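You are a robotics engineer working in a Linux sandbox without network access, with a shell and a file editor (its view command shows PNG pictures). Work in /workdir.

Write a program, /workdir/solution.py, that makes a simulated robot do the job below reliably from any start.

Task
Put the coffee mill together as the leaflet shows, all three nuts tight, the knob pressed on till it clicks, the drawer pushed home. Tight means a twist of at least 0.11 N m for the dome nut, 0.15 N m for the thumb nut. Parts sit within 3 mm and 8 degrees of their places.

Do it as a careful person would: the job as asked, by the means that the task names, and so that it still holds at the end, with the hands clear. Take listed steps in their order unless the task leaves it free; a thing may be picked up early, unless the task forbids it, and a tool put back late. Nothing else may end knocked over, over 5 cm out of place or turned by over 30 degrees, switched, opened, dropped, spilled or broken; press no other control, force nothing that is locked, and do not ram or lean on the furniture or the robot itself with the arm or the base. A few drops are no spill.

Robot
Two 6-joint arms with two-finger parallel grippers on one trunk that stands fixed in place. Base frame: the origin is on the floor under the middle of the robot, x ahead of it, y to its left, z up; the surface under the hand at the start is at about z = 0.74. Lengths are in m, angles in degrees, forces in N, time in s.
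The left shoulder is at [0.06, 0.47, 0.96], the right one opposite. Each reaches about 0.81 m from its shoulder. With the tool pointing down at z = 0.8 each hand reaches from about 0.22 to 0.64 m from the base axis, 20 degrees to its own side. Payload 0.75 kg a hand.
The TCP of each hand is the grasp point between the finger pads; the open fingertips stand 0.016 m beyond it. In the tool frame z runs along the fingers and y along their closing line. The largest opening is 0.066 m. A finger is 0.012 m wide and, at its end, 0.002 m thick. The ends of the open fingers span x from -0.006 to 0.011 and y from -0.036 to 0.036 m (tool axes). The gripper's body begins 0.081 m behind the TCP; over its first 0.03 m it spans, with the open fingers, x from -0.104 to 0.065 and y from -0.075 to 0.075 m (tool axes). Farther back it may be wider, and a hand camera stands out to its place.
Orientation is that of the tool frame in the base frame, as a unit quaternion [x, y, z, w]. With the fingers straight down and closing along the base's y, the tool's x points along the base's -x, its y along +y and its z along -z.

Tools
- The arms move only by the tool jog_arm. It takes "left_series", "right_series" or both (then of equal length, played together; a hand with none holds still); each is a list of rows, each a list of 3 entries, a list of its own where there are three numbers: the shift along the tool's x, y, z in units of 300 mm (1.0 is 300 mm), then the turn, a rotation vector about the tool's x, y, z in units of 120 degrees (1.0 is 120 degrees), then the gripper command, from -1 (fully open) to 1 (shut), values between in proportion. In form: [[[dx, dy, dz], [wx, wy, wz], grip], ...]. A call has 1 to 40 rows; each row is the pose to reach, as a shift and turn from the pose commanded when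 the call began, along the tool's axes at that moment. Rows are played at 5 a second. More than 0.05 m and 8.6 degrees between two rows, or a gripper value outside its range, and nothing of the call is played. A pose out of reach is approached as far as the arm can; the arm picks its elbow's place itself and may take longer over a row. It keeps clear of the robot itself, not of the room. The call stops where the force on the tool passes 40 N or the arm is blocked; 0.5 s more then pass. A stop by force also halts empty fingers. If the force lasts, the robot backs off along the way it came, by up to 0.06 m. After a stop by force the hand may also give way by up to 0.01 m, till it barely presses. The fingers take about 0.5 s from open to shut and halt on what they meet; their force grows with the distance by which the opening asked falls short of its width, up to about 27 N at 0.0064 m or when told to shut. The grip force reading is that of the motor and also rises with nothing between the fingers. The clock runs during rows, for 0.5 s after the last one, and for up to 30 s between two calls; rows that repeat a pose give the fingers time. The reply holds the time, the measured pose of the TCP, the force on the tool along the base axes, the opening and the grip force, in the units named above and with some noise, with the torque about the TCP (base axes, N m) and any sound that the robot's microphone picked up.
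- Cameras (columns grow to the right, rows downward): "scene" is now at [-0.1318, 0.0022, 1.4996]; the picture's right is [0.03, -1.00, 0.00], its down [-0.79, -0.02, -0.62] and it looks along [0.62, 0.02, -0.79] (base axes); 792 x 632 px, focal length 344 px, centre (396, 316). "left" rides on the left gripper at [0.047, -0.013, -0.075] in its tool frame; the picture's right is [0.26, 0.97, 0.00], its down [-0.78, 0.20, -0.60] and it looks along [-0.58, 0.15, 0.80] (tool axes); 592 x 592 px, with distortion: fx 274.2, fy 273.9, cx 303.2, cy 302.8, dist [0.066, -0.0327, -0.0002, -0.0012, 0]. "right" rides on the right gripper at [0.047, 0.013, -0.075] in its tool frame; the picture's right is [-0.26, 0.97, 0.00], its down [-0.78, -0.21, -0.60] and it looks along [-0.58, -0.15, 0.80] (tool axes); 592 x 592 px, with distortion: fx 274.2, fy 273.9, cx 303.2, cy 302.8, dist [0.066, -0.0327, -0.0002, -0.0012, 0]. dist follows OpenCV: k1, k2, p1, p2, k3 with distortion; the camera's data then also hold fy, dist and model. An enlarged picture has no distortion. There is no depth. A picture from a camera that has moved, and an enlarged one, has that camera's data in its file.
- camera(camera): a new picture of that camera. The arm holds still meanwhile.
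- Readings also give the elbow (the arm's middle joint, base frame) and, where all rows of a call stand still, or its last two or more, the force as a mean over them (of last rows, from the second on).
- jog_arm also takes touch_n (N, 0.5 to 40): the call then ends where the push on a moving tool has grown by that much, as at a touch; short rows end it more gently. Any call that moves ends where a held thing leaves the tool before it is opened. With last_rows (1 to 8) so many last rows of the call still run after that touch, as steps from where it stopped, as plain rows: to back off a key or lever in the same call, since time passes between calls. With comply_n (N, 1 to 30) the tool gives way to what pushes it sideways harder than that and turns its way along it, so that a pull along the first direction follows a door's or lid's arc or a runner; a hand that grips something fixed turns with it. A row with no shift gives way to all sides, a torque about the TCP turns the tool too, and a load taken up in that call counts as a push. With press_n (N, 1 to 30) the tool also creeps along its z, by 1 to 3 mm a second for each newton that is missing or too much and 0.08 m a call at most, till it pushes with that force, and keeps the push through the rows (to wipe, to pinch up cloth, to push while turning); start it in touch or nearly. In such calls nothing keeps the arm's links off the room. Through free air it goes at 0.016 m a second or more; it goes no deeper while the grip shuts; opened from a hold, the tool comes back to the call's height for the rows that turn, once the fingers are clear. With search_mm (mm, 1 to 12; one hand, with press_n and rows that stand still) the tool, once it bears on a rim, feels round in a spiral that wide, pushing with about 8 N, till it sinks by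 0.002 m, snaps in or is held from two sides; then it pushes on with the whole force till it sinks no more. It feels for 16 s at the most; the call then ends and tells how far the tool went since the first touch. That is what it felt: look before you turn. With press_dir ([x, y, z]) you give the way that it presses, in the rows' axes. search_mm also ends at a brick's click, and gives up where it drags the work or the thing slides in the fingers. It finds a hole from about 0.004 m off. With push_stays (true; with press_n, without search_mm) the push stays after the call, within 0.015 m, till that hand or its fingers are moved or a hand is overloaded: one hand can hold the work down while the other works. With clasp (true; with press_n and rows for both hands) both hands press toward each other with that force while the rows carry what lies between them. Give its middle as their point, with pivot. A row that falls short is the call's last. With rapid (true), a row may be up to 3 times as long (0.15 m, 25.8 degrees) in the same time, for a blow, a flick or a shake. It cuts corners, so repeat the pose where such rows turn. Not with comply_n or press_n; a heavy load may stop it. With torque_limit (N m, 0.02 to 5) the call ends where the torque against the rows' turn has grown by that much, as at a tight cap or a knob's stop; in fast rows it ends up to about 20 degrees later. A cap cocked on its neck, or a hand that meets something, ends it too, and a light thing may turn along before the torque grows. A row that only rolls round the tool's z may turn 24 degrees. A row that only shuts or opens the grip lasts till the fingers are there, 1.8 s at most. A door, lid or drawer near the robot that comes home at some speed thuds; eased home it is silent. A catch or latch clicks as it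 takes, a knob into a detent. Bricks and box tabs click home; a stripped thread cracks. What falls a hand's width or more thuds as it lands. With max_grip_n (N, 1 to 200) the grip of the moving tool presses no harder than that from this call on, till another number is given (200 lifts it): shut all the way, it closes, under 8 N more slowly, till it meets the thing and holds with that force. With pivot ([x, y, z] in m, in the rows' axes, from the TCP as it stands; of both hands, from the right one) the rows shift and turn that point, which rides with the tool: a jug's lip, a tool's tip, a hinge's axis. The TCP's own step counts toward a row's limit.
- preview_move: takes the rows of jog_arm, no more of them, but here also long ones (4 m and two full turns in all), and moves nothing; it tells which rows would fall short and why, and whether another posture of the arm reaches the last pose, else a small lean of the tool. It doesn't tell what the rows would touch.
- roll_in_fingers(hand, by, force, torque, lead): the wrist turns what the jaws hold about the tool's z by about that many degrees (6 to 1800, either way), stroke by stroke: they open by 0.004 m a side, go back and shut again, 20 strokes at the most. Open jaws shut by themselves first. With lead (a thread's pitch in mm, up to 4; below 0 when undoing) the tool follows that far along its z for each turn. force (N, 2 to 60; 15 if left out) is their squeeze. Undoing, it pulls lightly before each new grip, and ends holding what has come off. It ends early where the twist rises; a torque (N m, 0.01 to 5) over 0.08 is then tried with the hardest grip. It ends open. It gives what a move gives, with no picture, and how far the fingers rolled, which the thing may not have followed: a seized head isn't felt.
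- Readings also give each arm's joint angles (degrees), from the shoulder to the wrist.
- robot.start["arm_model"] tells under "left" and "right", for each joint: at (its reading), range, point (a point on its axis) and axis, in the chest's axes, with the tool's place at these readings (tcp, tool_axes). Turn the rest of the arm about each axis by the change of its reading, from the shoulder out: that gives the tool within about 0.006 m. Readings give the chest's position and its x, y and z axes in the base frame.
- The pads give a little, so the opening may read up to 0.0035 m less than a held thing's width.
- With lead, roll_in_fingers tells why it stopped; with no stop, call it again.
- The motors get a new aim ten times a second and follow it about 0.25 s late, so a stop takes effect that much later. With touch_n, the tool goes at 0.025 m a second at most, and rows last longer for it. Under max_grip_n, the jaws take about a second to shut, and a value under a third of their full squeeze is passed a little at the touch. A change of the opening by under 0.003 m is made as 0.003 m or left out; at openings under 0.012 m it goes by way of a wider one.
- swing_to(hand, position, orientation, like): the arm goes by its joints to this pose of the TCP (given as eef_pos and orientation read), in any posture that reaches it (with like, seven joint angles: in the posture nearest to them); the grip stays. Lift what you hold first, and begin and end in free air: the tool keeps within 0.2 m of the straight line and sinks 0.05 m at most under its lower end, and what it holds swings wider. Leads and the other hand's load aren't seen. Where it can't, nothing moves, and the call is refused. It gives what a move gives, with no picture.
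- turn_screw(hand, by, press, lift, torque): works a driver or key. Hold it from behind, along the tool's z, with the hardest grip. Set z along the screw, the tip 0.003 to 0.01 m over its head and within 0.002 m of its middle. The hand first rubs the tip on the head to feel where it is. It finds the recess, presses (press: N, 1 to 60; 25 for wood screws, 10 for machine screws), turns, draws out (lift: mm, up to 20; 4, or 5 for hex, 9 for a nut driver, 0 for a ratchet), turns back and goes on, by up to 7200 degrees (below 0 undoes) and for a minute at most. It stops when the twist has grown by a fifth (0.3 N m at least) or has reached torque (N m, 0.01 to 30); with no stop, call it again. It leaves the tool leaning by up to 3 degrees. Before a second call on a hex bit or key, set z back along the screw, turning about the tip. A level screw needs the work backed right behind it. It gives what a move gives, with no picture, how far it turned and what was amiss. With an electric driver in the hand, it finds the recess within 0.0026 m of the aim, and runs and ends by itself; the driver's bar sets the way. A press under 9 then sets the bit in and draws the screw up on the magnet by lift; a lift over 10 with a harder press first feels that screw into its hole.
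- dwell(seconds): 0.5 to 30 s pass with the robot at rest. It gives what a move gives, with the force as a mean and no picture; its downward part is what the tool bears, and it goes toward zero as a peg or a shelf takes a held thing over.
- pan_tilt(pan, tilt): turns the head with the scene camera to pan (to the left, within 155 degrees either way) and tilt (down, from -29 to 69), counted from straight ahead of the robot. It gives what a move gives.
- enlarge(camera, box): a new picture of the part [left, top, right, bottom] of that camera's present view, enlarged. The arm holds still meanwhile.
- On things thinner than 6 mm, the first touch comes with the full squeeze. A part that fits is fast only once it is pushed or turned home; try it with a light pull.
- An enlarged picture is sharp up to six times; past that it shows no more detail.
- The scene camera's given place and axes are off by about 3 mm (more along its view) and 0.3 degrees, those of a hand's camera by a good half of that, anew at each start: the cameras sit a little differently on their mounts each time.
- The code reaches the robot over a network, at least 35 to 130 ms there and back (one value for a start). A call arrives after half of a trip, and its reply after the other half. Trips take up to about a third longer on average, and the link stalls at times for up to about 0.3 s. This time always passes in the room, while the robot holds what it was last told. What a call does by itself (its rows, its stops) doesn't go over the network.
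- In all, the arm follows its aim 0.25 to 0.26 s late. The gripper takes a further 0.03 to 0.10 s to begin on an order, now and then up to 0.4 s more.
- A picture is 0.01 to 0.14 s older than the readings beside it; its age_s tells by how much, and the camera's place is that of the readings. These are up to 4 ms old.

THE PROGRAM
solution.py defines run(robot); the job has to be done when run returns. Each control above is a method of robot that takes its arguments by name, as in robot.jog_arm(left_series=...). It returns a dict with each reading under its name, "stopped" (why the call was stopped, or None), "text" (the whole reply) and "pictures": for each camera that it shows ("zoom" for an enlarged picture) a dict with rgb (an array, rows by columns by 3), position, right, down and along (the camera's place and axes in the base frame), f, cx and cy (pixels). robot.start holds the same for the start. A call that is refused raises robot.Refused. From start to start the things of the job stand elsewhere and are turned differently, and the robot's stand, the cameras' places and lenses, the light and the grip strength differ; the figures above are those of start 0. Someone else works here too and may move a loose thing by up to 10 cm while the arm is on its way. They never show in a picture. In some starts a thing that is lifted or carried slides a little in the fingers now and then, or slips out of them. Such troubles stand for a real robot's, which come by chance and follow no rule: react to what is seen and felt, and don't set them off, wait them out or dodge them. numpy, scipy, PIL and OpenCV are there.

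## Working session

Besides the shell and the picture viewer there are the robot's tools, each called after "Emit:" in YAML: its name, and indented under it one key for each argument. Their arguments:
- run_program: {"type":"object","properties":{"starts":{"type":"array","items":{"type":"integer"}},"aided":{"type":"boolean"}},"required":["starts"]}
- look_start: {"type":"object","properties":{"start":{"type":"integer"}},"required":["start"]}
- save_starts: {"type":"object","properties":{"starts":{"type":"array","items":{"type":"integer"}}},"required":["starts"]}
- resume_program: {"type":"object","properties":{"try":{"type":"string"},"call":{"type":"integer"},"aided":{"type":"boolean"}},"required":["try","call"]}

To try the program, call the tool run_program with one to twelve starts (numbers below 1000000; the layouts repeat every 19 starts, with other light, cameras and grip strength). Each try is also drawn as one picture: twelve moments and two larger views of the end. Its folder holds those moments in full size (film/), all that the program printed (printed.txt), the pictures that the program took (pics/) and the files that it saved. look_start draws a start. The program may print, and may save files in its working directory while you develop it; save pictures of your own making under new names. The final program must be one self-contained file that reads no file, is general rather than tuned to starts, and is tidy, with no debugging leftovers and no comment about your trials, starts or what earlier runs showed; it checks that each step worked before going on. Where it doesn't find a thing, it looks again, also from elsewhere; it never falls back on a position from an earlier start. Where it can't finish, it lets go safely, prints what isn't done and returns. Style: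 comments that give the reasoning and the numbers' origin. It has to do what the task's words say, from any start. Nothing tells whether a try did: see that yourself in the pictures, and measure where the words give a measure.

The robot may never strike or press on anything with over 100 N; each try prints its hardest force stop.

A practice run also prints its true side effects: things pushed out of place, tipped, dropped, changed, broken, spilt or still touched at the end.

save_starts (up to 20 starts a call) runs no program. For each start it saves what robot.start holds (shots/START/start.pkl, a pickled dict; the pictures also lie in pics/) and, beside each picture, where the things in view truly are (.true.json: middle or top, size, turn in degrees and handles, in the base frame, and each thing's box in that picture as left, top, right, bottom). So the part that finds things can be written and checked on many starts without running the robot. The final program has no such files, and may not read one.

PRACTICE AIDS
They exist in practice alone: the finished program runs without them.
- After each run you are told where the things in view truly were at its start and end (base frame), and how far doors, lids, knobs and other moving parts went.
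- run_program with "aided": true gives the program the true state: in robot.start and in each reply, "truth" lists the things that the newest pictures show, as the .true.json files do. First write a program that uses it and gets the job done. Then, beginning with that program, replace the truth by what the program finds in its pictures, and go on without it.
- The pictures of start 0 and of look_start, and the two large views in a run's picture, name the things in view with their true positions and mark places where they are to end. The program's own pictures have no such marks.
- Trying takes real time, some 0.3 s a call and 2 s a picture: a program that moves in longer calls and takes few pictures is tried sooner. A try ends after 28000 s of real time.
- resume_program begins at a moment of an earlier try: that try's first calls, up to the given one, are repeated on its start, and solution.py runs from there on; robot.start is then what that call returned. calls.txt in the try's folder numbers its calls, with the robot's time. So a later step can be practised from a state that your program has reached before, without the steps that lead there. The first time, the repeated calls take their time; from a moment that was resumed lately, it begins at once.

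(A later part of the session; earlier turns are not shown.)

```bash
cd /workdir; for r in 76 79 83; do echo "#### $r"; grep "^===" runs/054_start$r/log.txt | awk '{printf "%s:%s ", $2, $7}'; echo; awk '/=== s11/,0' runs/054_start$r/log.txt | grep -v "creep\|^ fit\|calib\|rated" | cut -c1-140 | head -90; done
```

```text
#### 76
s01:66.6 s02:131.8 s03:182.0 s04:237.7 s05:297.0 s06:569.6 s07:847.4 s08:910.2 s09:978.7 s10:1034.6 s11:1096.5 dome_on:1140.6 s12:1527.9 s13:1649.5 s14:1770.2 
=== s11 at call 746 t 1096.5 cpu 136
plan dome nut right 0.22 tilt 10 10
pick dome nut right miss [ 2.8 -0.1  1.7] [ 0.1  0.6 -0.1]
gap 0.0227 0.024
height dome nut [ 0.1 -0.3 25.7] 0.4 0
gate [-0.1 -0.3 -2. ]
left [-0.3 -0.3 -0.4] [1.5 4.  7.4]
height dome nut [0.7 0.4 6.5] 0.1 0
height dome nut [0.7 0.4 6.5] 0.1 0
height dome nut [-0.   0.2  6.7] 0.4 0
=== dome_on at call 787 t 1140.6 cpu 146
hold 3.6 right 0 -100 70 0.015
height dome nut [0.  0.1 6.9] 0.0 0
crank seen 0 24 18
crank seen 0 71 23
height dome nut [0.2 0.2 6.9] 0.0 0
crank left 138
settle [ 0.  -1.1 -2.7]
hand [ 0.3 -0.   0.6] lean 1.2 trim [0. 0. 0.]
turn 0.03 idle 0.01 23.2 [8.2 9.6 5.6] 44 end [-0.9  0.7  1.3]
crank seen 351 30 19
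crank seen 351 58 29
height dome nut [0.  0.1 6.8] 0.0 0
crank left 128
settle [-0.6  0.5 -1.5]
hand [-0.6 -0.3  1.5] lean 1.1 trim [0. 0. 0.]
turn 0.07 idle 0.01 23.2 [4.6 4.7 3.4] 44 end [-1.3  0.9  1.7]
crank seen 327 43 19
crank seen 327 64 22
height dome nut [-0.   0.   6.7] 0.0 0
crank left 97
settle [-0.   0.7 -2.5]
hand [-0.1  0.8  1.4] lean 1.3 trim [0. 0. 0.]
turn 0.02 idle 0.02 23.2 [7.5 9.7 4.8] 44 end [-0.4  0.8  1.3]
crank seen 318 30 14
crank seen 318 67 21
height dome nut [-0.1  0.1  6.2] 0.0 0
crank left 56
settle [-0.9  0.4 -1.9]
hand [-0.2 -0.1 -0.2] lean 1.0 trim [0. 0. 0.]
turn 0.06 idle -0.05 22.7 [ 9.7 13.6  8.5] 28 end [-1.4  1.4 -0.3]
crank seen 345 23 18
crank seen 345 63 25
height dome nut [-0.  -0.   6.2] 0.0 0
crank left 44
settle [-0.2  0.3 -2.4]
settle [0.7 0.4 2.2]
hand [0.3 0.1 2.8] lean 1.8 trim [0. 0. 0.]
turn 0.06 idle 0.0 23.2 [6.1 7.9 4. ] 21 end [-0.1  0.4  0.7]
crank seen 327 43 19
crank seen 327 74 22
height dome nut [-0.  -0.1  6.4] 0.0 0
crank left 11
settle [-0.2 -0.1 -4. ]
hand [-0.7  0.3 -0.7] lean 1.4 trim [0. 0. 0.]
turn 0.04 idle 0.05 23.2 [4.  5.2 5.6] 5 end [-1.1  0.6 -0.6]
crank seen 357 43 14
height dome nut [ 0.  -0.   6.6] 0.0 0
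crank left 7
  opening 1 25 0.83 88
height dome nut [ 0.  -0.   6.6] 0.0 0
settle [0.8 0.2 2.3]
hand [-0.6  0.   0.4] lean 1.6 trim [0. 0. 0.]
   [901 jog_arm] stopped in row 35 (right hand): the held thing left the tool; the commanded pose is now the measured one stopped in row 35 
turn inf idle -0.01 20.6 [5.1 8.7 3.6] 25 end [-8.2  6.6  1.8]
height dome nut [-0.  -0.   6.1] 0.0 0
settle [-2.   0.3 -4.1]
settle [ 0.  -0.1 -2.6]
hand [-1.1  0.2  1.7] lean 1.9 trim [0. 0. 0.]
turn 0.03 idle 0.05 31.0 [0.9 2.5 0.6] -43 end [-1.4  0.5  0.6]
height dome nut [0.1 0.1 5.8] 0.0 0
hand [-0.2  1.  -0.5] lean 2.0 trim [-0.8  0.3  0.4]
turn 0.0 idle -0.03 31.2 [-11.9 -18.4  -4.8] -43 end [-0.1 -0.3 -1.7]
height dome nut [0.1 0.1 5.3] 0.0 0
settle [ 0.7 -0.8 -1.9]
hand [ 0.  -0.2  0.1] lean 1.6 trim [-1.1  0.3 -0.8]
turn -0.02 idle 0.0 31.2 [4.6 6.7 2.3] -44 end [ 1.2 -0.7  1.5]
height dome nut [0.  0.1 4.8] 0.0 0
hand [ 1.5 -0.2  1. ] lean 1.6 trim [-0.5 -0.1  0. ]
turn 0.01 idle -0.01 30.7 [ -8.6 -12.5  -3.8] -43 end [-0.7  0.6 -1.2]
height dome nut [0.1 0.1 4.2] 0.0 0
settle [-0.9  0.1 -1.7]
hand [-0.5 -0.1  1.5] lean 1.2 trim [-0.8  0.3 -0.7]
turn 0.05 idle 0.05 30.7 [-11.2 -17.7  -3.8] -43 end [-0.3  0.3 -3.5]
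height dome nut [0.  0.1 3.7] 0.0 0
settle [-0.7 -0.3 -3.2]
hand [-0.3 -0.4  1. ] lean 1.0 trim [-1.   0.4 -2.9]
turn -0.01 idle 0.02 30.7 [-2.6 -2.5 -0.7] -43 end [0.3 0.2 1.1]
height dome nut [ 0.  -0.   3.1] 0.0 0
hand [0.5 0.6 0.9] lean 1.1 trim [-0.8  0.5 -2.2]
#### 79
s01:54.3 s02:159.5 s03:205.3 s04:255.3 s05:312.3 s06:694.0 s07:935.1 s08:992.6 s09:1036.4 s10:1090.1 s11:1149.9 dome_on:1195.9 s12:1595.6 s13:1731.4 s14:1879.2 
=== s11 at call 814 t 1149.9 cpu 141
plan dome nut right 0.86 tilt 10 10
pick dome nut right miss [ 1.6 -0.2  1.2] [0.1 0.3 0.3]
gap 0.0224 0.024
height dome nut [-0.1 -1.9 24.1] 0.8 0
gate [-0.5  0.4 -2.5]
left [-0.9 -0.2 -0.3] [ 5.4  9.4 10. ]
height dome nut [-0.2  0.1  6.5] 0.4 0
height dome nut [-0.2  0.1  6.5] 0.4 0
height dome nut [-0.  -0.1  7.3] 0.2 0
=== dome_on at call 856 t 1195.9 cpu 151
hold 2.6 left 120 -195 70 0.015
height dome nut [-0.1  0.1  7.1] 0.0 0
crank seen 0 78 2
height dome nut [0.  0.  6.7] 0.0 0
crank left 137
hand [ 0.5 -0.  -0.5] lean 0.4 trim [0. 0. 0.]
turn 0.04 idle -0.0 23.1 [-5.2  7.5  0.2] 44 end [-0.9 -0.4 -0.9]
crank seen 273 44 1
height dome nut [0.1 0.  6.4] 0.0 0
crank left 50
hand [ 0.1 -1.8 -0.3] lean 0.3 trim [0. 0. 0.]
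turn 0.01 idle -0.0 22.9 [ 5.5 -7.7  5.8] 25 end [-0.5 -0.1 -0.1]
crank seen 327 7 5
crank seen 327 69 -19
height dome nut [0.  0.  6.4] 0.0 0
crank left 17
hand [-0.9 -0.2 -0.1] lean 0.8 trim [0. 0. 0.]
turn 0.02 idle 0.02 22.9 [  8.4 -13.7   7.5] 8 end [-0.7 -0.1 -0. ]
crank seen 345 8 2
crank seen 345 50 -11
height dome nut [0.1 0.  6.4] 0.0 0
crank left 2
height dome nut [0.1 0.  6.4] 0.0 0
hand [-0.2  1.3 -1.3] lean 0.7 trim [0. 0. 0.]
turn -0.01 idle 0.01 31.0 [-2.9  3.8 -2.1] -43 end [ 0.2 -0.1  0. ]
height dome nut [ 0.  -0.1  5.8] 0.0 0
hand [-0.5 -1.3 -0.9] lean 0.6 trim [ 0.  -0.  -0.1]
turn -0.01 idle -0.02 30.8 [ 1.7 -5.1  1.1] -43 end [0.2 0.8 0.7]
height dome nut [ 0.  -0.   5.3] 0.0 0
hand [-0.5 -0.9  0.7] lean 1.0 trim [0.2 0.3 0.4]
turn -0.04 idle 0.0 31.2 [0.1 0.2 0.9] -44 end [ 0.1 -1.1  0.8]
height dome nut [-0.1 -0.1  4.5] 0.0 0
hand [ 0.2 -0.9 -0.1] lean 1.0 trim [ 0.3 -0.3  0.9]
turn 0.03 idle -0.01 31.2 [-0.5  0.7 -0.3] -43 end [-0.5  1.3 -0.5]
height dome nut [-0.1  0.   3.9] 0.0 0
hand [-0.5  0.5 -0.6] lean 1.3 trim [-0.   0.4  0.6]
turn -0.02 idle -0.05 31.2 [-4.   5.6 -2.4] -44 end [ 0.6 -0.8  0.4]
height dome nut [-0.  -0.1  3.3] 0.0 0
hand [-0.1 -0.  -1. ] lean 1.1 trim [ 0.3 -0.1  0.8]
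turn -0.05 idle -0.04 31.0 [ 4.3 -7.1  2.6] -43 end [-0.7  0.5 -0.1]
height dome nut [-0.1 -0.1  2.6] 0.0 0
hand [ 0.3 -0.5 -0.7] lean 1.0 trim [-0.1  0.2  0.8]
turn -0.06 idle -0.04 31.2 [-5.7  8.2 -3. ] -44 end [ 0.5 -1.2  0.3]
height dome nut [-0.1 -0.1  2. ] 0.0 0
hand [ 0.1 -0.9 -0.7] lean 1.0 trim [ 0.2 -0.5  0.9]
turn 0.01 idle -0.01 30.8 [ 3.7 -5.6  2. ] -43 end [-0.   1.2 -0.9]
height dome nut [-0.1  0.   1.4] 0.0 0
hand [ 0.1 -0.  -0.6] lean 1.1 trim [0.2 0.2 0.5]
turn -0.07 idle 0.03 30.8 [ 3.4 -6.4  2.2] -44 end [-0.8 -0.3  0.3]
height dome nut [-0.2 -0.   1.1] 0.0 0
hand [ 0.3  0.1 -0.4] lean 1.2 trim [-0.2  0.   0.6]
turn -0.0 idle -0.02 30.6 [-2.5  2.9 -1.6] -43 end [0.5 0.4 0.5]
height dome nut [-0.1  0.   1.1] 0.0 0
hand [ 0.1  0.7 -0.3] lean 1.2 trim [0.3 0.1 0.8]
turn -0.01 idle -0.04 30.8 [-1.9  3.1 -1.1] -43 end [-0.3 -0.5  0. ]
height dome nut [-0.1  0.   0.9] 0.0 0
hand [-0.1 -0.9 -0.2] lean 1.0 trim [ 0.1 -0.2  0.8]
turn 0.02 idle -0.01 30.8 [-5.2  8.  -3.9] -43 end [ 0.6  0.3 -0.1]
height dome nut [-0.1  0.   0.9] 0.0 0
hand [ 0.2  0.5 -0.6] lean 1.2 trim [ 0.4 -0.1  0.7]
turn -0.04 idle 0.0 30.8 [-2.1  1.6  0.1] -43 end [ 0.   0.  -0.4]
height dome nut [-0.  -0.   0.9] 0.0 0
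hand [ 0.4 -0.  -0.7] lean 0.8 trim [ 0.3 -0.1  0.5]
turn 0.33 idle -0.02 23.1 [ 1.4 -2.8  4.6] 43 end [ 1.5  0.1 -0.7]
hand [0.  0.5 0.4] lean 1.2 trim [ 0.3 -0.1  0.5]
   [977 jog_arm] stopped in row 33 (left hand): the held thing left the tool; the commanded pose is now the measured one stopped in row 33 (
turn inf idle -0.02 0.0 [-0.6  1.4  1. ] 30 end [-11.3  -9.7  -0.9]
hand [-0.7 -1.3 -0.6] lean 1.1 trim [ 0.3 -0.1  0.5]
   [981 jog_arm] stopped in row 7 (left hand): the torque grew by the amount asked; the commanded pose is now the measured one stopped in ro
turn inf idle 0.05 22.9 [  8.5 -11.    5.4] 33 end [-0.5 -0.5 -0.1]
hand [ 0.1 -0.1 -0.1] lean 1.3 trim [ 0.3 -0.1  0.5]
   [985 jog_arm] stopped in row 29 (left hand): the held thing left the tool; the commanded pose is now the measured one stopped in row 29 (
turn inf idle -0.0 0.0 [ 3.2 -4.9  3.1] 22 end [-9.7 -9.6 -1.9]
height dome nut [-0.1  0.3  1.2] 0.0 0
crank seen 0 22 4
crank seen 3 57 -8
height dome nut [-0.  -0.   1.1] 0.0 0
crank left 161
settle [-1.1  0.1 -2.1]
#### 83
s01:57.9 s02:190.3 s03:240.0 s04:332.2 s05:386.1 s06:1379.0 s07:1621.2 s08:1692.6 s09:1756.3 s10:1805.5 s11:1854.3 dome_on:1893.0 s12:2248.0 s13:2334.6 s14:2474.5 
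=== s11 at call 1180 t 1854.3 cpu 235
plan dome nut right 0.03 tilt 0 0
pick dome nut right miss [-1.1  0.   1. ] [ 0.1 -0.1  0.2]
gap 0.0226 0.024
height dome nut [ 1.   0.  21.1] 1.4 0
gate [ 0.7  0.5 -0.9]
left [ 0.4 -0.2 -0.2] [1.9 4.3 6.6]
height dome nut [ 0.2 -0.6  6.7] 0.5 0
height dome nut [ 0.2 -0.6  6.7] 0.5 0
height dome nut [-0.2 -0.1  7.2] 1.0 0
=== dome_on at call 1219 t 1893.0 cpu 243
hold 2.3 right 300 -88 70 0.015
height dome nut [-0.2 -0.   7.3] 0.0 0
crank seen 0 87 5
height dome nut [0.  0.1 7. ] 0.0 0
crank left 187
hand [0.6 0.6 0.7] lean 0.4 trim [0. 0. 0.]
turn -0.0 idle -0.02 23.2 [ 5.5 10.3  3.7] 43 end [ 1.5 -1.1  0.6]
crank seen 282 43 0
height dome nut [-0.1  0.2  7. ] 0.0 0
crank left 111
hand [ 0.6 -0.2 -0.8] lean 0.4 trim [0. 0. 0.]
turn 0.02 idle 0.0 23.2 [0.4 2.5 1.1] 43 end [ 0.4 -0.1 -0.8]
crank seen 282 37 8
height dome nut [-0.  -0.1  6.8] 0.0 0
crank left 33
hand [0.5 0.7 0.4] lean 0.3 trim [0. 0. 0.]
turn 0.08 idle 0.0 23.2 [ -6.  -10.1  -0.5] 16 end [0.5 0.5 0.1]
crank seen 327 34 11
crank seen 327 67 6
height dome nut [-0.1 -0.   6.7] 0.0 0
crank left 1
  opening 1 23 0.73 91
height dome nut [-0.1 -0.   6.7] 0.0 0
hand [ 0.3 -1.4  0.8] lean 0.7 trim [0. 0. 0.]
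turn -0.07 idle 0.02 30.7 [3.4 6.  2. ] -43 end [-0.  -0.3 -0.2]
height dome nut [ 0.2 -0.   6.3] 0.0 0
settle [-0.8  1.7 -3.2]
settle [0.7 0.3 2.4]
hand [-0.3 -0.2  0. ] lean 0.4 trim [-0.  -0.2 -0. ]
turn -0.0 idle -0.01 31.0 [-1.  -1.9 -0.6] -43 end [0.4 0.1 0.6]
height dome nut [ 0.1 -0.1  5.8] 0.0 0
settle [ 0.3  0.1 -1.9]
hand [-0.3  0.2  0.1] lean 0.4 trim [ 0.2 -0.1  0.3]
turn -0.02 idle 0.0 31.3 [1.2 2.1 1.4] -43 end [-0.3  0.2 -0.7]
height dome nut [ 0.  -0.   5.3] 0.0 0
hand [ 0.4  0.9 -1.1] lean 0.5 trim [-0.1  0.  -0. ]
turn 0.01 idle -0.03 31.0 [-2.9 -3.2  0.5] -43 end [ 0.3 -0.1 -0.2]
height dome nut [-0.  -0.   4.8] 0.0 0
hand [ 0.5 -0.2 -1.3] lean 0.5 trim [ 0.1 -0.1 -0.2]
turn -0.03 idle -0.01 31.3 [ 6.2 10.1  3. ] -43 end [ 0.4 -0.1  1.2]
height dome nut [ 0.  -0.1  4.1] 0.0 0
settle [ 0.4  0.8 -2.4]
hand [-0.1  0.1  0.8] lean 0.5 trim [ 0.3 -0.1  0.6]
turn -0.0 idle -0.03 30.7 [ 6.  10.1  3.1] -44 end [-0.8 -0.4 -0.2]
height dome nut [ 0.  -0.   3.5] 0.0 0
hand [-0.1  0.3 -0.7] lean 0.3 trim [-0.2 -0.3  0.5]
turn -0.05 idle 0.01 30.7 [5.4 9.3 3.3] -44 end [0.7 0.1 1. ]
height dome nut [0.1 0.  3. ] 0.0 0
hand [ 0.1  2.  -0.1] lean 0.3 trim [ 0.3 -0.2  1.1]
turn -0.03 idle 0.06 30.7 [ 1.1  2.5 -0.3] -43 end [ 0.4  0.5 -0.2]
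height dome nut [0.  0.  2.3] 0.0 0
hand [ 0.9  0.9 -1.3] lean 0.5 trim [ 0.4 -0.2  1.4]
turn -0.02 idle -0.03 31.3 [1.9 1.  1.4] -43 end [-0.7  0.7 -2.1]
height dome nut [0.  0.  1.9] 0.0 0
settle [-0.8  0.8 -2.5]
hand [ 0.1 -0.1  0.3] lean 0.5 trim [0.  0.1 0.2]
   [1343 jog_arm] stopped in row 4 (right hand): the torque grew by the amount asked; the commanded pose is now the measured one stopped in 
turn inf idle -0.01 23.2 [ 9.1 15.7  8.9] -21 end [ 0.8 -0.3  0.7]
height dome nut [-0.  0.  2.] 0.0 0
settle [ 0.4 -0.6 -2.8]
hand [-0.1  1.   1.4] lean 0.2 trim [0.  0.1 0.2]
   [1353 jog_arm] stopped in row 18 (right hand): the torque grew by the amount asked; the commanded pose is now the measured one stopped in
turn inf idle 0.05 22.6 [2.7 6.2 1.8] -9 end [2.  0.8 0.9]
hand [ 0.6  0.4 -0.4] lean 0.4 trim [0.  0.1 0.2]
   [1357 jog_arm] stopped in row 5 (right hand): the torque grew by the amount asked; the commanded pose is now the measured one stopped in 
turn inf idle -0.01 22.6 [ 9.2 15.1  9.1] -38 end [ 0.8  0.6 -0.5]
hand [0.3 0.2 1. ] lean 0.4 trim [0.  0.1 0.2]
turn 0.16 idle 0.01 22.6 [ 5.4 10.3  5.5] -43 end [0.7 0.  0.9]
hand [ 0.4 -0.3  1. ] lean 0.6 trim [0.  0.1 0.2]
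   [1364 jog_arm] stopped in row 30 (right hand): the torque grew by the amount asked; the commanded pose is now the measured one stopped in
turn inf idle -0.06 22.6 [1.9 3.6 3.5] 21 end [ 1.6 -0.2  1. ]
height dome nut [ 0.  -0.1  1.8] 0.0 0
crank seen 3 49 10
height dome nut [ 0.1 -0.   1.7] 0.0 0
crank left 267
hand [ 0.6 -0.  -0.5] lean 0.3 trim [0.  0.1 0.2]
turn 0.06 idle -0.01 22.6 [-5.1 -8.3  0.8] 43 end [ 0.5  0.5 -0.6]
crank seen 273 116 11
height dome nut [-0.   0.1  1.6] 0.0 0
```

```bash
cd /workdir; cat src/k_nuts.py
```

```text
# ---------------------------------------------------------------- the nuts

class NutHand:
    """An upright hand round a nut that sits on its thread. It turns the nut in strokes, from -stroke to
    stroke about its azimuth in the case's frame. The threads are right-handed, with 0.8 to 1 mm of pitch."""

    FAST = 23 * DEG  # the robot's limit for a row that only rolls is 24 degrees
    LIGHT = 4.5 * MM  # this squeeze gives two thirds of the full grip
    # The task asks for 0.11 and 0.15 N m. The reading is up to 0.06 off, and the pads slip at about 0.3.
    TWIST = 0.22
    HOLD = 0.15  # N m that a tight nut has to bear the other way; a loose one turns at 0.05
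    SEATED = 3.5 * MM  # a nut starts 6 to 7 mm above its seat; seen from above, its height is up to 2.5 mm off

    def __init__(self, mill, nut, seat, arm, azimuth, stroke, home=None):
        self.mill, self.nut, self.seat, self.arm, self.azimuth, self.stroke = mill, nut, seat, arm, azimuth, stroke
        self.home = home  # where on the table a thumb nut's stud is to stay
        self.grip = next(grip for grip in nut.kind.grips if lean_of(grip.tool) > 179 * DEG)
        self.loose = self.grip.width + 7 * MM
        # The dome nut is low: fingers that are higher slip off it, lower ones grip the crank's hub as well.
        self.leeway = 1.5 * MM if nut.kind is DOME_NUT else 4 * MM
        self.trim = np.zeros(3)  # makes up for the arm's drift while the wrist rocks
        mill.bench.travel(arm, shift(z=HOVER) @ self.tool())
        self.look()
        self.descend(0)

    def tool(self, angle=0.0):
        axes = self.mill.case.pose @ spin(z=self.azimuth) @ spin(y=np.pi) @ spin(z=angle)
        return pose(axes, carry(self.nut.pose, self.grip.tool[:3, 3]))

    def miss(self):
        return self.arm.miss(self.tool(), ON_AXIS)

    def descend(self, angle):
        self.arm.opening = self.loose + 3 * MM
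        if self.arm.creep(self.tool(angle), ON_AXIS, fine=12 * MM) > 4 * MM:
            raise Trouble(f"the fingers met something above the {self.nut.kind.name}")

    def look(self):
        """Measure how far the nut still is above its seat, and where the strokes have shuffled the case."""
        case = self.mill.case
        self.seat.assume(self.nut, (inv(self.seat.pose()) @ self.nut.pose)[2, 3])
        doubts = Doubt(case, (3.5, 3.5, 2), (0.5, 0.5, 3), self.nut.pose[:3, 3]), Doubt(self.nut, (0.3, 0.3, 1), 0)
        if self.mill.see(self.arm, self.nut.corners, *doubts)[self.nut] < 0.4:
            raise Trouble(f"the {self.nut.kind.name} is not on its thread")
        self.mill.compare(self.nut)  # dev
        return self.seat.height(self.nut)

    def middle(self):
        """The command that holds the hand round the nut, in the middle of its stroke. The shoulder would stick,
        which costs up to 10 mm of height. So it stays as it is, and the hand leans a little instead."""
        arm, tool = self.arm, self.tool()
        across, point = unit(np.cross(UP, tool[:3, 3] - arm.links.shoulder)), carry(tool, ON_AXIS)
        tools = np.array([nudged(tool, np.r_[0, 0, 0, lean * across], point) for lean in np.linspace(-2.5, 2.5, 51) * DEG])
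        postures = arm.links.inverse(tools)
        changes = np.where(arm.links.margin(postures - arm.zero) > 0, np.abs(postures[:, 1] - arm.posture[1]), np.inf)
        return shift(*self.trim) @ arm.at_ease(arm.reach(tools[changes.argmin()]))

    def sweep(self, first, last, pace, opening):
        middle = self.middle()
        return [(middle @ spin(z=angle), opening) for angle in np.linspace(first, last, int(abs(last - first) / pace) + 2)]

    def roll(self, angle):
        """Turn the open hand to an angle of its stroke."""
        self.arm.jog(*zip(*self.sweep(yaw_of(inv(self.middle()) @ self.arm.command), angle, self.FAST, self.loose)))
        return self.arm

    def turn(self, span, pace, squeeze, count=1, **options):
        """Strokes clockwise through the angle span, at pace a row, with the jaws asked that much narrower
        than the nut. Tells the twist that the nut bore at the end. It is infinite if it stopped the hand,
        or if it made the pads slip so that they rolled off the nut."""
        arm = self.roll(-span / 2)
        # The arm sinks at a stop and when the nut drags it along. Only a new descent mends that.
        for _ in range(2):
            aside, low = norm(self.miss()[:2]) > 3 * MM, self.miss()[2]
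            if aside or abs(low) > self.leeway:
                print('settle', self.miss() / MM)  # dev
                if aside or low > 0:
                    arm.rise(max(low, 0) + 0.012)
                self.descend(-span / 2)
                self.roll(-span / 2)
        print('hand', self.miss() / MM, 'lean', round(180 - lean_of(arm.pose) / DEG, 1), 'trim', self.trim / MM)  # dev
        idle = arm.twist  # dev
        rows = self.sweep(-span / 2, span / 2, pace, self.grip.width - squeeze)
        rows += (self.sweep(span / 2, -span / 2, self.FAST, self.loose) + rows) * (count - 1)
        played = arm.jog(*zip(*rows[:40]), **options)
        stood = "torque" in arm.stopped or "left the tool" in arm.stopped
        twist = np.inf if stood else 0 if arm.stopped else arm.twist * np.sign(span)
        print('turn', round(twist, 2), 'idle', round(idle, 2), round(arm.gap / MM, 1), arm.force, round(yaw_of(inv(self.middle()) @ arm.read) / DEG), 'end', self.miss() / MM)  # dev
        arm.set_opening(self.loose)
        if played and count > 1:
            self.trim = np.clip(self.trim + 0.6 * self.miss(), -4 * MM, 4 * MM)
        return twist

    def draw_home(self):
        """Draw the case back by the nut if the strokes have shuffled it off the work spot."""
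        way = np.zeros(3) if self.home is None else (self.home - self.nut.pose[:3, 3]) * [1, 1, 0]
        if norm(way) > 12 * MM:
            arm, case = self.roll(0), self.mill.case
            arm.set_opening(0.0)
            before = arm.pose
            # The hand trails its command by 5 mm or more before the case slides.
            arm.line(shift(*way + 5 * MM * unit(way)) @ before, 0.03)
            arm.hold()
            arm.set_opening(self.loose)
            print('drawn', way / MM, offset(before, arm.pose)[:3] / MM)  # dev
            case.local = shift(*offset(before, arm.pose)[:2]) @ case.local
            self.look()

    def run(self, way):
        """Spin the nut down (way = 1) or up (-1) with a light grip, till it resists or gets no farther.
        Tells its height."""
        heights = [self.seat.height(self.nut)]
        for _ in range(24):
            resists = self.turn(2 * self.stroke * way, self.FAST, self.LIGHT, 5, torque_limit=0.12) > 0.13
            if not resists:
                # Five strokes move it by about 0.6 mm.
                self.seat.assume(self.nut, min(heights[-1] - 0.6 * MM * way, self.seat.rest))
            heights.append(self.look())
            self.draw_home()
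            stuck = len(heights) > 4 and (heights[-5] - heights[-1]) * way < 0.5 * MM
            if stuck or resists and heights[-1] < self.SEATED:
                break
        return heights[-1]

    def tighten(self, span):
        """Run the nut down, then turn it slowly with the full grip till it bears the twist again and again."""
        def bears(span, twist, strokes):
            return any(self.turn(span, 2.5 * DEG, self.grip.width, torque_limit=twist) > twist for _ in range(strokes))

        for _ in range(5):
            if self.run(1) < self.SEATED and all(bears(span, self.TWIST, 5) for _ in range(2)):
                # A nut that binds just above its seat stops the hand too, but comes loose at a touch.
                # It has to be unscrewed and started anew.
                if not bears(-span, self.HOLD, 1):
                    print('BOUND')  # dev
                    self.run(-1)
                elif bears(span, self.TWIST, 5) and self.look() < self.SEATED:
                    return
        raise Trouble(f"the {self.nut.kind.name} does not get tight")

    def turn_crank(self, direction, back):
        """Turn the shaft by the dome nut till the crank points that way in the case's frame. It goes
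        clockwise, which cannot undo the nut, unless the other way is shorter than back."""
        for _ in range(20):
            self.mill.see_crank(self.roll(angle) for angle in (0, self.stroke, -self.stroke))
            self.look()
            left = (yaw_of(inv(self.mill.case.pose) @ self.mill.crank.pose) - direction + back) % (2 * np.pi) - back
            print('crank left', round(left / DEG))  # dev
            if abs(left) <= 10 * DEG:
                return
            self.turn(np.clip(left, -2 * self.stroke, 2 * self.stroke), 7 * DEG, self.LIGHT)
        raise Trouble("the crank does not turn")

    def leave(self):
        self.arm.hold()
        self.mill.hands.let_go(self.arm, self.nut)


class Nuts:
    """Puts the nuts on and tightens them."""

    # The shaft turns freely, so the other hand holds the crank. Its open jaws come from outside, nearly level
    # so as to pass under the first hand, and reach 18 mm past the crank's pin on both sides.
    HOLDS = grips((0, 0, 0), 28, (0,), (-60, -70, -80), np.array([2, 0, -2]) * MM)
    # The crank's end hangs 10 mm low till the nut is down. The fingers cover it in both places.
    CRANK_END, APPROACH = np.array([72, 0, 2]) * MM, 0.05

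    def __init__(self, mill):
        self.mill, self.bench, self.hands = mill, mill.bench, mill.hands
        self.studs = None  # their places before any nut is turned

    def azimuths(self, nut, seat, stroke, azimuths):
        """The ways in which a hand can stand over a nut and make its strokes, as (effort, arm, azimuth)."""
        place = carry(seat.pose(seat.rest), [0, 0, 0.02])
        tools = np.array([pose(self.mill.case.pose @ spin(z=azimuth) @ spin(y=np.pi), place) for azimuth in azimuths])
        ways = [(effort, arm, azimuth) for arm in self.bench.arms
                for effort, azimuth in zip(stroke_effort(arm, tools, stroke), azimuths) if effort < np.inf]
        if not ways:
            raise Trouble(f"no hand reaches the {nut.kind.name} upright")
        return sorted(ways, key=lambda way: way[0])

    def thumb_nut(self, number):
        self.studs = self.studs or [seat.pose()[:3, 3] for seat in self.mill.seats[THUMB_NUT]]
        seat = self.mill.seats[THUMB_NUT][number]
        nuts = [nut for nut in self.bench.placed if nut.kind is THUMB_NUT]
        nuts = [nut for nut in nuts if nut.parent is None or norm(offset(nut.pose, seat.pose())[:2]) < 0.02]
        if not nuts:
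            raise Trouble("a thumb nut is not to be seen")
        nut = min(nuts, key=lambda nut: norm(offset(nut.pose, seat.pose())[:2]))
        self.mill.put_in(nut, seat)
        outward = np.pi * (seat.local[0, 3] > 0)
        _, arm, azimuth = self.azimuths(nut, seat, THUMB_STROKE, outward + THUMB_AZIMUTHS)[0]
        hand = NutHand(self.mill, nut, seat, arm, azimuth, THUMB_STROKE, self.studs[number])
        # Pads that slip for longer roll the hand off the nut.
        hand.tighten(28 * DEG)
        hand.leave()

    def plan_hold(self, nut, seat):
        """Which hand turns the dome nut at which azimuth, and in which direction and how the other one holds
        the crank. It has to be on the side away from the robot's trunk."""
        case, crank, choices = self.mill.case, self.mill.crank, []
        directions = np.arange(-90, 91, 5) * DEG - yaw_of(case.pose)
        for effort, arm, azimuth in self.azimuths(nut, seat, DOME_STROKE, np.arange(0, 360, 30) * DEG):
            holder = self.bench.other(arm)
            for direction, hold in product(directions, self.HOLDS):
                tool = pose(case.pose @ spin(z=direction), crank.pose[:3, 3]) @ shift(*self.CRANK_END) @ hold.tool
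                tools = np.array([tool, tool @ shift(z=-self.APPROACH)])
                choices.append((effort + holder.strain(tools).mean(), arm, azimuth, direction, hold, tools))
        choices = sorted((choice for choice in choices if choice[0] < np.inf), key=lambda choice: choice[0])
        obstacles = self.bench.obstacles(crank)
        for room, (cost, arm, azimuth, direction, hold, tools) in product((0.015, 0.008, 0.002), choices):
            holder = self.bench.other(arm)
            over = pose(case.pose @ spin(z=azimuth) @ spin(y=np.pi), carry(seat.pose(), [0, 0, 0.018]))
            swept = sum((arm.body(arm.links.inverse(over @ spin(z=turn)), 0.032) for turn in np.linspace(-1, 1, 5) * DOME_STROKE), [])
            if all(min(self.bench.clearance(holder, holder.reach(tool), hold.width, obstacles + swept, room)) >= room for tool in tools):
                print('hold', round(cost, 1), arm.side, round(azimuth / DEG), round(direction / DEG), round(180 - lean_of(hold.tool) / DEG), room)  # dev
                return arm, azimuth, direction, hold
        raise Trouble("no hand can hold the crank")

    def dome_nut(self):
        def holding():
            end = carry(standing(*crank.pose[:3, 3], yaw_of(crank.pose)), self.CRANK_END)
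            return pose(self.mill.case.pose @ spin(z=direction), end) @ hold.tool

        nut, seat, crank = self.bench.the(DOME_NUT), self.mill.seats[DOME_NUT][0], self.mill.crank
        self.bench.face_case()
        if nut.parent is seat.parent:
            self.mill.find_crank()
        self.mill.put_in(nut, seat)
        self.mill.checkpoint('dome_on')  # dev
        arm, azimuth, direction, hold = self.plan_hold(nut, seat)
        hand, holder = NutHand(self.mill, nut, seat, arm, azimuth, DOME_STROKE), self.bench.other(arm)
        hand.turn_crank(direction, 10 * DEG)
        holder.opening = hold.width
        self.bench.travel(holder, holding() @ shift(z=-self.APPROACH), alone=False)
        if self.bench.measure([self.bench.snap(holder)], self.mill.doubts())[crank] < 0.4:
            raise Trouble("the crank is not where it was seen")
        if holder.creep(holding(), way=holding()[:3, 2], fine=20 * MM, pace=4 * MM) > 5 * MM:
            raise Trouble("the fingers met the crank's end")
        holder.hold()
        # The play of the square and of the holding hand takes up half of a stroke.
        hand.tighten(2 * DOME_STROKE)
        # The nut has drawn the crank level.
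        self.mill.seats[CRANK][0].assume(crank, 0)
        self.bench.withdraw(holder)
        self.bench.park(holder)
        # In the leaflet the crank points along the case's x.
        hand.turn_crank(0, 90 * DEG)
        hand.leave()
```

```bash
cd /workdir; awk '/=== s05/,/=== s06/' runs/054_start83/log.txt | grep -v "creep\|^ fit\|calib\|rated\|^hand\|^settle" | cut -c1-120 | awk 'NR>10' | head -170; awk '/=== s12/,0' runs/054_start79/log.txt | grep -v "creep\|calib\|rated" | cut -c1-170 | head -60
```

```text
height thumb nut [-0.6  0.  21.5] 0.5 0
gate [ 0.3 -0.5 -2.7]
left [ 0.6  1.7 -1.5] [  9.7 -18.4  13.1]
height thumb nut [0.1 0.4 6.7] 0.5 0
height thumb nut [0.1 0.4 6.7] 0.5 0
height thumb nut [-0.   0.2  6.7] 1.1 0
height thumb nut [-0.2  0.   6.9] 0.0 0
height thumb nut [-0.2  0.   6.9] 0.0 0
turn 0.02 idle -0.0 20.0 [-1.6 -1.7 -0.4] 33 end [0.5 0.6 1.3]
height thumb nut [-0.1  0.2  5.6] 0.0 0
turn 0.04 idle -0.0 20.0 [0.7 1.5 1.1] 32 end [ 0.1  0.5 -0.8]
height thumb nut [-0.1  0.2  4.8] 0.0 0
turn 0.08 idle -0.03 19.7 [-5.4 -6.7  0.2] 32 end [ 0.1  0.4 -1.1]
height thumb nut [-0.   0.2  4.2] 0.0 0
turn 0.09 idle -0.02 19.7 [-4.6 -3.9 -0.4] 32 end [-0.1  0.1 -0.2]
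height thumb nut [-0.   0.3  3.3] 0.0 0
turn 0.04 idle -0.02 19.7 [0.6 0.7 3.5] 32 end [0.2 0.7 0.2]
height thumb nut [0.  0.1 2.6] 0.0 0
turn 0.06 idle -0.02 19.7 [-1.6 -1.2  0.1] 32 end [0.3 1.  0.9]
height thumb nut [0.  0.2 2.1] 0.0 0
turn 0.07 idle -0.08 19.7 [-6.6 -8.2 -0.5] 32 end [-0.1 -0.3 -0.1]
height thumb nut [-0.   0.2  1.3] 0.0 0
turn 0.08 idle -0.01 19.7 [2.6 3.7 3.1] 33 end [ 0.7  0.9 -0. ]
height thumb nut [-0.   0.   0.7] 0.0 0
drawn [-10.1  -7.2  -0. ] [ -5.9 -11.9   0.3]
height thumb nut [-0.3 -0.   1.5] 0.0 0
turn 0.2 idle -0.01 20.3 [-5.5 -9.1  0. ] 32 end [-1.4 -0.8 -1.3]
height thumb nut [0.2 0.  1.1] 0.0 0
turn 0.14 idle -0.05 19.1 [-1.8 -6.2  2.4] 14 end [-1.6  3.  -0.7]
   [465 jog_arm] stopped in row 6 (right hand): the torque grew by the amount asked; the commanded pose is now the measu
turn inf idle -0.1 19.4 [-1.7 -2.2 -0.4] -5 end [-0.5 -0.1  0.3]
   [469 jog_arm] stopped in row 6 (right hand): the torque grew by the amount asked; the commanded pose is now the measu
turn inf idle -0.07 19.4 [-0.8 -2.6  0. ] -5 end [-0.3 -0.4  0.3]
turn 0.14 idle 0.01 19.7 [ 8.2 10.8  4.9] -14 end [ 0.1 -0.6  0.1]
BOUND
height thumb nut [0.2 0.  1.1] 0.0 0
turn 0.01 idle 0.05 20.0 [7.7 8.  4.1] -32 end [-0.3  0.1  1.1]
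height thumb nut [-0.3 -0.2  1.7] 0.0 0
   [481 jog_arm] stopped in row 5 (right hand): the torque grew by the amount asked; the commanded pose is now the measu
turn inf idle -0.01 28.1 [-1.4 -1.5 -1. ] -26 end [ 1.1  0.2 -1.6]
height thumb nut [-0.3 -0.2  2. ] 0.0 0
height thumb nut [-0.3 -0.2  2. ] 0.0 0
turn 0.06 idle -0.07 19.7 [-1.9 -2.1 -0.2] 32 end [ 0.1 -0.4 -0.5]
height thumb nut [0.1 0.1 1.2] 0.0 0
turn 0.22 idle -0.01 20.3 [ 2.   1.2 -0.3] 32 end [-0.4 -0.7 -1.4]
height thumb nut [0.1 0.1 1. ] 0.0 0
drawn [-12.5  -0.7  -0. ] [-5.1 -6.7  0.3]
height thumb nut [ 0.1 -0.2  1. ] 0.0 0
   [504 jog_arm] stopped in row 6 (right hand): the torque grew by the amount asked; the commanded pose is now the measu
turn inf idle 0.02 19.7 [-1.7 -1.6 -2.5] -5 end [ 0.8  0.2 -4. ]
   [511 jog_arm] stopped in row 7 (right hand): the torque grew by the amount asked; the commanded pose is now the measu
turn inf idle -0.03 19.4 [-1.9 -1.8 -1.3] -3 end [-1.   1.   0.1]
turn 0.11 idle 0.05 19.7 [6.6 7.1 2.5] -13 end [-0.7  0.2  0.2]
BOUND
height thumb nut [ 0.1 -0.2  1. ] 0.0 0
turn 0.06 idle 0.01 19.7 [ 8.7 10.1  6.5] -32 end [0.2 0.4 0.2]
height thumb nut [-0.2 -0.4  1.7] 0.0 0
turn 0.08 idle 0.06 19.7 [-4.8 -5.9  2.4] -32 end [ 2.5  0.7 -0.4]
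height thumb nut [-0.1  0.1  2.9] 0.0 0
turn 0.1 idle 0.03 20.0 [-0.8 -0.8  6.8] -32 end [ 2.   0.7 -0.2]
height thumb nut [-0.   0.1  3.9] 0.0 0
turn 0.02 idle 0.04 20.0 [-6.5 -6.   1. ] -33 end [1.  0.9 0.2]
height thumb nut [-0.  -0.1  4.4] 0.0 0
drawn [-12.6   2.1  -0. ] [-4.1 -3.9 -0.1]
height thumb nut [-0.1 -0.2  4.8] 0.0 0
turn 0.07 idle -0.02 19.7 [-3.4 -3.1  2.6] -32 end [0.6 0.5 0.8]
height thumb nut [ 0.1 -0.6  5. ] 0.0 0
drawn [-12.1   5.   -0. ] [-0.8 -0.5  0.1]
height thumb nut [-0.1 -0.1  4.9] 0.0 0
turn 0.02 idle -0.0 20.0 [-5.1 -5.1  2.4] -32 end [ 0.8  0.1 -1.5]
height thumb nut [ 0.  -0.2  5.6] 0.0 0
drawn [-15.4   3.5  -0. ] [-4.3 -3.8  0.1]
height thumb nut [-0.3 -0.   6.1] 0.0 0
turn 0.05 idle 0.01 20.3 [-2.9 -1.9  6.4] -33 end [-0.4  0.2 -3. ]
height thumb nut [ 0.  -0.4  6.4] 0.0 0
drawn [-15.1   5.8  -0. ] [-2.8 -1.9  0.1]
height thumb nut [-0.2 -0.   6.9] 0.0 0
turn 0.07 idle 0.02 20.0 [-4.6 -5.7  5.4] -33 end [ 0.8  0.4 -2.2]
height thumb nut [-0.2 -0.3  7. ] 0.0 0
drawn [-15.7   6.4  -0. ] [-2.2 -1.9  0.1]
height thumb nut [-0.3  0.2  7.7] 0.0 0
turn 0.05 idle 0.04 20.0 [-2.3 -3.5  2.9] -32 end [ 0.5  0.6 -0.2]
height thumb nut [-0.1 -0.3  7.1] 0.0 0
drawn [-16.8   6.1  -0. ] [-4.7 -1.7  0.6]
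height thumb nut [-0.   0.2  7.8] 0.0 0
   [609 jog_arm] stopped in row 12 (right hand): the torque grew by the amount asked; the commanded pose is now the meas
turn inf idle 0.0 19.7 [-3.  -3.9 -2.4] 18 end [ 2.  -2.7 -1.6]
height thumb nut [ 0.1 -0.1  7.4] 0.0 0
drawn [-14.6   8.4  -0. ] [-1.  -0.3  0.2]
height thumb nut [ 0.1 -0.1  7.1] 0.0 0
turn 0.19 idle 0.0 20.0 [-4.1 -3.9  1.8] -32 end [ 1.9  0.5 -0.1]
height thumb nut [-0.1 -0.1  7.1] 0.0 0
drawn [-15.5   6.4  -0. ] [-2.5 -2.5  0.1]
height thumb nut [-0.2  0.1  7.8] 0.0 0
   [634 jog_arm] stopped in row 20 (right hand): the torque grew by the amount asked; the commanded pose is now the meas
turn inf idle 0.01 19.4 [-3.6 -3.5 -1.4] 24 end [-2.4  4.7 -0.3]
height thumb nut [-0.   0.1  7.8] 0.0 0
drawn [-17.    8.3  -0. ] [-3.5 -1.2  0.4]
height thumb nut [-0.3  0.2  7.9] 0.0 0
turn 0.07 idle -0.0 20.3 [-2.4 -2.8  5.1] -33 end [ 0.6  0.3 -0.3]
height thumb nut [-0.1 -0.2  7.3] 0.0 0
drawn [-16.   7.  -0.] [-3.7 -0.8  0.5]
height thumb nut [-0.1  0.2  8. ] 0.0 0
height thumb nut [-0.1  0.2  8. ] 0.0 0
turn 0.07 idle 0.01 20.3 [-2.  -2.1  3.4] 33 end [-0.7  1.2 -0.1]
height thumb nut [-0.2  0.   6.2] 0.0 0
drawn [-16.6   7.8  -0. ] [-3.5 -1.1  0.1]
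height thumb nut [-0.2  0.2  7. ] 0.0 0
turn 0.07 idle -0.01 19.7 [-12.5 -14.7   0.1] 32 end [-0.4  0.8 -0.4]
height thumb nut [-0.1  0.1  5. ] 0.0 0
drawn [-16.    7.4  -0. ] [-2.4 -1.1  0.1]
height thumb nut [-0.3 -0.1  5.6] 0.0 0
turn 0.09 idle -0.01 20.0 [-0.7 -1.9  3.3] 32 end [-0.2 -0.1 -0.6]
height thumb nut [0.1 0.1 4.7] 0.0 0
drawn [-16.3   6.3  -0. ] [-4.6 -2.3  0.2]
height thumb nut [ 0.2 -0.   5. ] 0.0 0
turn 0.1 idle -0.02 20.0 [-7.8 -9.7  0.4] 33 end [-0.4 -0.3 -0.2]
height thumb nut [0.2 0.  4.2] 0.0 0
drawn [-14.4   6.6  -0. ] [-1.7 -1.1 -0.1]
height thumb nut [-0.3  0.2  4.7] 0.0 0
turn 0.07 idle 0.02 19.7 [-10.  -12.    0.4] 32 end [ 0.2 -0.1 -0.3]
height thumb nut [-0.2  0.1  3.2] 0.0 0
drawn [-14.1   6.2  -0. ] [-2.4 -1.9 -0.1]
height thumb nut [-0.2  0.2  3.9] 0.0 0
turn 0.06 idle 0.04 20.3 [-3.3 -5.1  0.9] 33 end [-0.3  0.2 -0.5]
height thumb nut [0.2 0.  2.6] 0.0 0
drawn [-14.3   6.1  -0. ] [-2.2 -1.5  0.1]
height thumb nut [-0.3 -0.   3.1] 0.0 0
turn 0.01 idle 0.01 19.7 [ -8.  -10.1   0.5] 32 end [-0.3  1.1 -0.6]
height thumb nut [-0.1  0.1  1.8] 0.0 0
drawn [-14.3   6.1  -0. ] [-3.3 -1.7  0.1]
height thumb nut [-0.3 -0.1  2.4] 0.0 0
turn 0.14 idle 0.01 20.3 [-1.5 -1.4  2.3] 32 end [-0.1 -0.8 -0.5]
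height thumb nut [-0.  -0.2  2.3] 0.0 0
drawn [-13.8   5.5  -0. ] [-2.6 -1.4 -0.2]
height thumb nut [-0.1 -0.1  2. ] 0.0 0
   [755 jog_arm] stopped in row 10 (right hand): the torque grew by the amount asked; the commanded pose is now the meas
turn inf idle 0.03 19.7 [-2.8 -3.4 -2.4] 0 end [-0.9  1.9 -1.4]
   [759 jog_arm] stopped in row 9 (right hand): the torque grew by the amount asked; the commanded pose is now the measu
turn inf idle 0.0 19.7 [-3.3 -3.1 -1.8] 2 end [-1.4  2.2 -1.4]
   [763 jog_arm] stopped in row 4 (right hand): the torque grew by the amount asked; the commanded pose is now the measu
turn inf idle 0.06 20.0 [-2.6 -2.8 -1.7] 12 end [-1.   0.9 -1.1]
turn 0.2 idle 0.05 19.4 [2.7 0.1 8.6] 13 end [-2.5  3.4 -0.6]
turn 0.16 idle -0.02 19.4 [-1.2 -4.4  6.9] 13 end [-2.1  3.6 -0.5]
turn 0.21 idle -0.03 19.7 [2.9 0.5 9.1] 13 end [-2.4  2.7 -0.1]
turn 0.17 idle -0.06 19.7 [ 2.2 -0.2  7.3] 13 end [-2.   2.8  0.3]
turn 0.15 idle -0.04 19.7 [-0.6 -2.6  5.3] 13 end [-2.   3.   0.8]
height thumb nut [-0.1 -0.1  2. ] 0.0 0
   [782 jog_arm] stopped in row 12 (right hand): the torque grew by the amount asked; the commanded pose is now the meas
turn inf idle 0.02 17.1 [-3.4 -5.   0. ] -23 end [-9.3  4.4  1.2]
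height thumb nut [ 0.1 -0.   1.8] 0.0 0
drawn [-13.8   5.1  -0. ] [-2.2 -2.1  0. ]
height thumb nut [-0.3 -0.1  1.8] 0.0 0
   [795 jog_arm] stopped in row 13 (right hand): the torque grew by the amount asked; the commanded pose is now the meas
turn inf idle -0.01 19.4 [-1.5 -3.2 -1.6] 10 end [-1.3  3.6 -0.7]
   [799 jog_arm] stopped in row 10 (right hand): the torque grew by the amount asked; the commanded pose is now the meas
turn inf idle -0.01 19.4 [-3.3 -3.  -0.9] 4 end [-0.6  1.7 -1. ]
   [803 jog_arm] stopped in row 4 (right hand): the torque grew by the amount asked; the commanded pose is now the measu
turn inf idle 0.05 20.0 [-1.4 -3.4 -1.9] 10 end [-0.8  0.8 -0.6]
turn 0.13 idle -0.05 19.7 [ 1.8 -0.3  5.8] 13 end [-2.1  2.7  0.1]
   [810 jog_arm] stopped in row 10 (right hand): the torque grew by the amount asked; the commanded pose is now the meas
turn inf idle 0.04 19.7 [-0.7 -2.5 -2. ] 3 end [-0.9  1.4  0.3]
height thumb nut [ 0.  -0.   1.7] 0.0 0
=== s06 at call 817 t 1379.0 cpu 182
=== s12 at call 1023 t 1595.6 cpu 208
relay knob right [ 363.7 -364.4  750.9] 82 1.3
 fit 143 call 1027 t 1617.7: knob [ 0.4 -3.8 -0.2] [-0.  0.7 0.8] | knob:0.82(381)
 fit 144 call 1030 t 1620.3: knob [-0.5 -0.1 0. ] [-0.  1.3 0.3] | knob:0.79(397)
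pick knob right miss [ 0.9 -0.8  2. ] [0.  0.3 0. ]
gap 0.0264 0.027800000000000002
 fit 145 call 1040 t 1629.6: knob [ 0.7 -0.1 -0.1] [ 0.2 -0.3 -0.5] | knob:0.85(381)
 fit 146 call 1043 t 1640.2: knob [-0. 0. 0.] [ 0. -0. 0.] | knob:0.86(381)
down [ 0.3  0.5 -1.3]
plan knob right 2.3 tilt 42 40
 fit 147 call 1055 t 1653.5: knob [-2.4 -0.4 -0.9] [ 0.2 -0.7 0.3] | knob:0.71(399)
 fit 148 call 1058 t 1656.0: knob [-0.1 0.4 0.5] [ 0.2 -0.7 0. ] | knob:0.67(399)
pick knob right miss [ 1.2 -0.1  2.4] [ 0.   0.4 -0.1]
gap 0.0264 0.027800000000000002
 fit 149 call 1067 t 1664.3: knob [ 0.4 -0. -2.1] [ 0.1 -1.7 -0. ] | knob:0.88(392)
 fit 150 call 1070 t 1670.5: case [-2.1 1. -2. ] [-0.1 -0.3 -0.2]; cone burr [-0. -0.  0.1] [-0.1 -0.1 0.6]; crank [-0.  0.2 0.2] [0.2 0.3 0. ]; knob [-0. -0.1 -0.1] [ 0.
 fit 151 call 1078 t 1677.5: case [-0. -0.3 -0.2] [-0. -0.3 -0.1]; cone burr [-0. -0.  0.1] [ 0.1 -0.2 0.1]; crank [0. 0. 0.] [ 0.2 -0.  0. ]; knob [-0. 0. 0.] [-0. -0. 0
height knob [ 1.4  1.2 28.5] 0.5 0
gate [ 0.5  0.5 -2. ]
left [-0.1  0.1 -0.4] [1.9 3.8 6.7]
 fit 152 call 1094 t 1691.2: case [-0.1 -0.4 0.2] [ 0.1 -0.1 -0.1]; cone burr [ 0. -0. 0.] [0.2 0.3 1.7]; crank [0. 0.1 0.1] [-0.4 -0.1 0. ]; knob [ 0.1 0. -0.1] [-0.  0.
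height knob [ 0.6 -0.6  2.2] 0.3 0
height knob [ 0.6 -0.6  2.2] 0.3 0
 fit 153 call 1099 t 1696.9: case [-0.4 0.5 0.1] [ 0. -0.1 -0.1]; cone burr [-0. -0.  0.1] [ 0. -0.2 -0.1]; crank [-0.1 -0.1 -0.1] [-0.3 -0.  0. ]; knob [0. 0. 0.5] [0.2 
height knob [0.  0.  1.4] 0.7 0
 fit 154 call 1103 t 1707.3: case [ 3.4 -1.4 1.3] [-0.1 0.4 0.7]; cone burr [ 0. -0. 0.] [ 0.1 0.1 -0.2]; crank [-0.1 0.1 0. ] [0.1 0.1 0. ]; knob [0.3 0.4 0.7] [-0.3 -0.
   [1109 jog_arm] None heard: snap
pressed 15 [-1.1  0.8 50.2] True
crank seen 0 -7 -8
crank seen 0 10 -38
crank seen 0 48 -64
 fit 155 call 1120 t 1731.4: case [-2.4 2.8 -1.4] [-0. -0. -0.5]; cone burr [ 0.  0. -0.1] [-0.2 0.3 0.7]; crank [ 0.1 -0.1 -0.1] [-0. -0.5 0. ]; knob [-0.2 -0.1 -1.2] [0
height knob [-0.2 -0.1  0.8] 0.5 0
=== s13 at call 1120 t 1731.4 cpu 230
plan drawer left 4.45 tilt 28 28
 fit 156 call 1123 t 1742.8: drawer [-2.9 -0.2 0.9] [ 0.4 0.2 -0.8] | drawer:0.84(399)
 fit 157 call 1126 t 1745.3: drawer [ 0.2 0.5 -0.6] [ 0.3 -0.  0.1] | drawer:0.74(396)
pick drawer left miss [-0.3  2.6  1.2] [-0.5 -0.2  0. ]
gap 0.0554 0.056600000000000004
 fit 158 call 1135 t 1754.3: drawer [0.4 0.2 0. ] [ 0.3 -0.1 0.1] | drawer:0.74(378)
slant -0.17836688678912213 1.0
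 fit 159 call 1139 t 1768.7: case [-1.8 -1.8 0.6] [ 0.  0.1 -0.1]; cone burr [ 0. -0.  0.1] [ 0.1 -0.1 -0.8]; crank [0. 0. 0.1] [0. 0.2 0. ]; drawer [-0.1 -0.1 -0. ] [-0.
  opening 1 3 0.25 58
drawer [   7.  -109.4   23.1] [-4.2  0.6  5.9]
drawer [  7.3 -91.5   7.3] [-4.  -0.3  6. ]
 fit 160 call 1155 t 1782.5: case [-1.5 -2.7 0.6] [-0.3 0.5 0. ]; cone burr [ 0. -0.  0.1] [ 0.1 0.1 -0.3]; crank [-0.  0.  0.1] [-0.  0.1 0. ]; drawer [ 0. -0. -0.1] [-0
  opening 1 42 0.71 73
drawer [  8.1 -93.3   8.4] [-4.5 -0.2  6. ]
drawer [  7.1 -89.4   7. ] [-4.5 -0.6  6.7]
drawer [  8.7 -78.4   7.3] [-3.9 -1.1  5.1]
drawer [  8.8 -78.2   7.2] [-3.9 -1.1  4.7]
 fit 161 call 1178 t 1801.7: case [-8.4 -4.5 -0.2] [ 0.4 -0.5 -0.3]; cone burr [0. 0. 0.] [ 0. -0.1 -0.9]; crank [0. 0. 0.1] [0. 0.1 0. ]; drawer [0.3 0. 0.1] [ 0.1 -2.2 
  opening 1 22 0.61 79
drawer [  7.4 -84.4   4.8] [-1.1 -1.3  5.1]
 fit 162 call 1183 t 1810.0: case [-1.4 -1.3 -0.6] [-0.4 0.1 -0.2]; cone burr [-0. -0.  0.1] [ 0. -0.2 -0.9]; crank [0. 0. 0.1] [0. 0.2 0. ]; drawer [-0. -0.  0.2] [-0.  
  opening 1 6 0.4 79
drawer [   7.2 -109.2   24.6] [-4.9 -0.2  6.4]
drawer [  6.4 -93.1   7.8] [-4.  -0.1  5.8]
 fit 163 call 1196 t 1820.9: case [-0.7 -1.4 0.7] [ 0.  0.2 -0.2]; cone burr [ 0. -0.  0.1] [ 0.  0.1 -0.7]; crank [-0. 0. 0.] [0.1 0.1 0. ]; drawer [ 0.  0. -0.1] [-0.3 
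  opening 1 44 0.72 95
```

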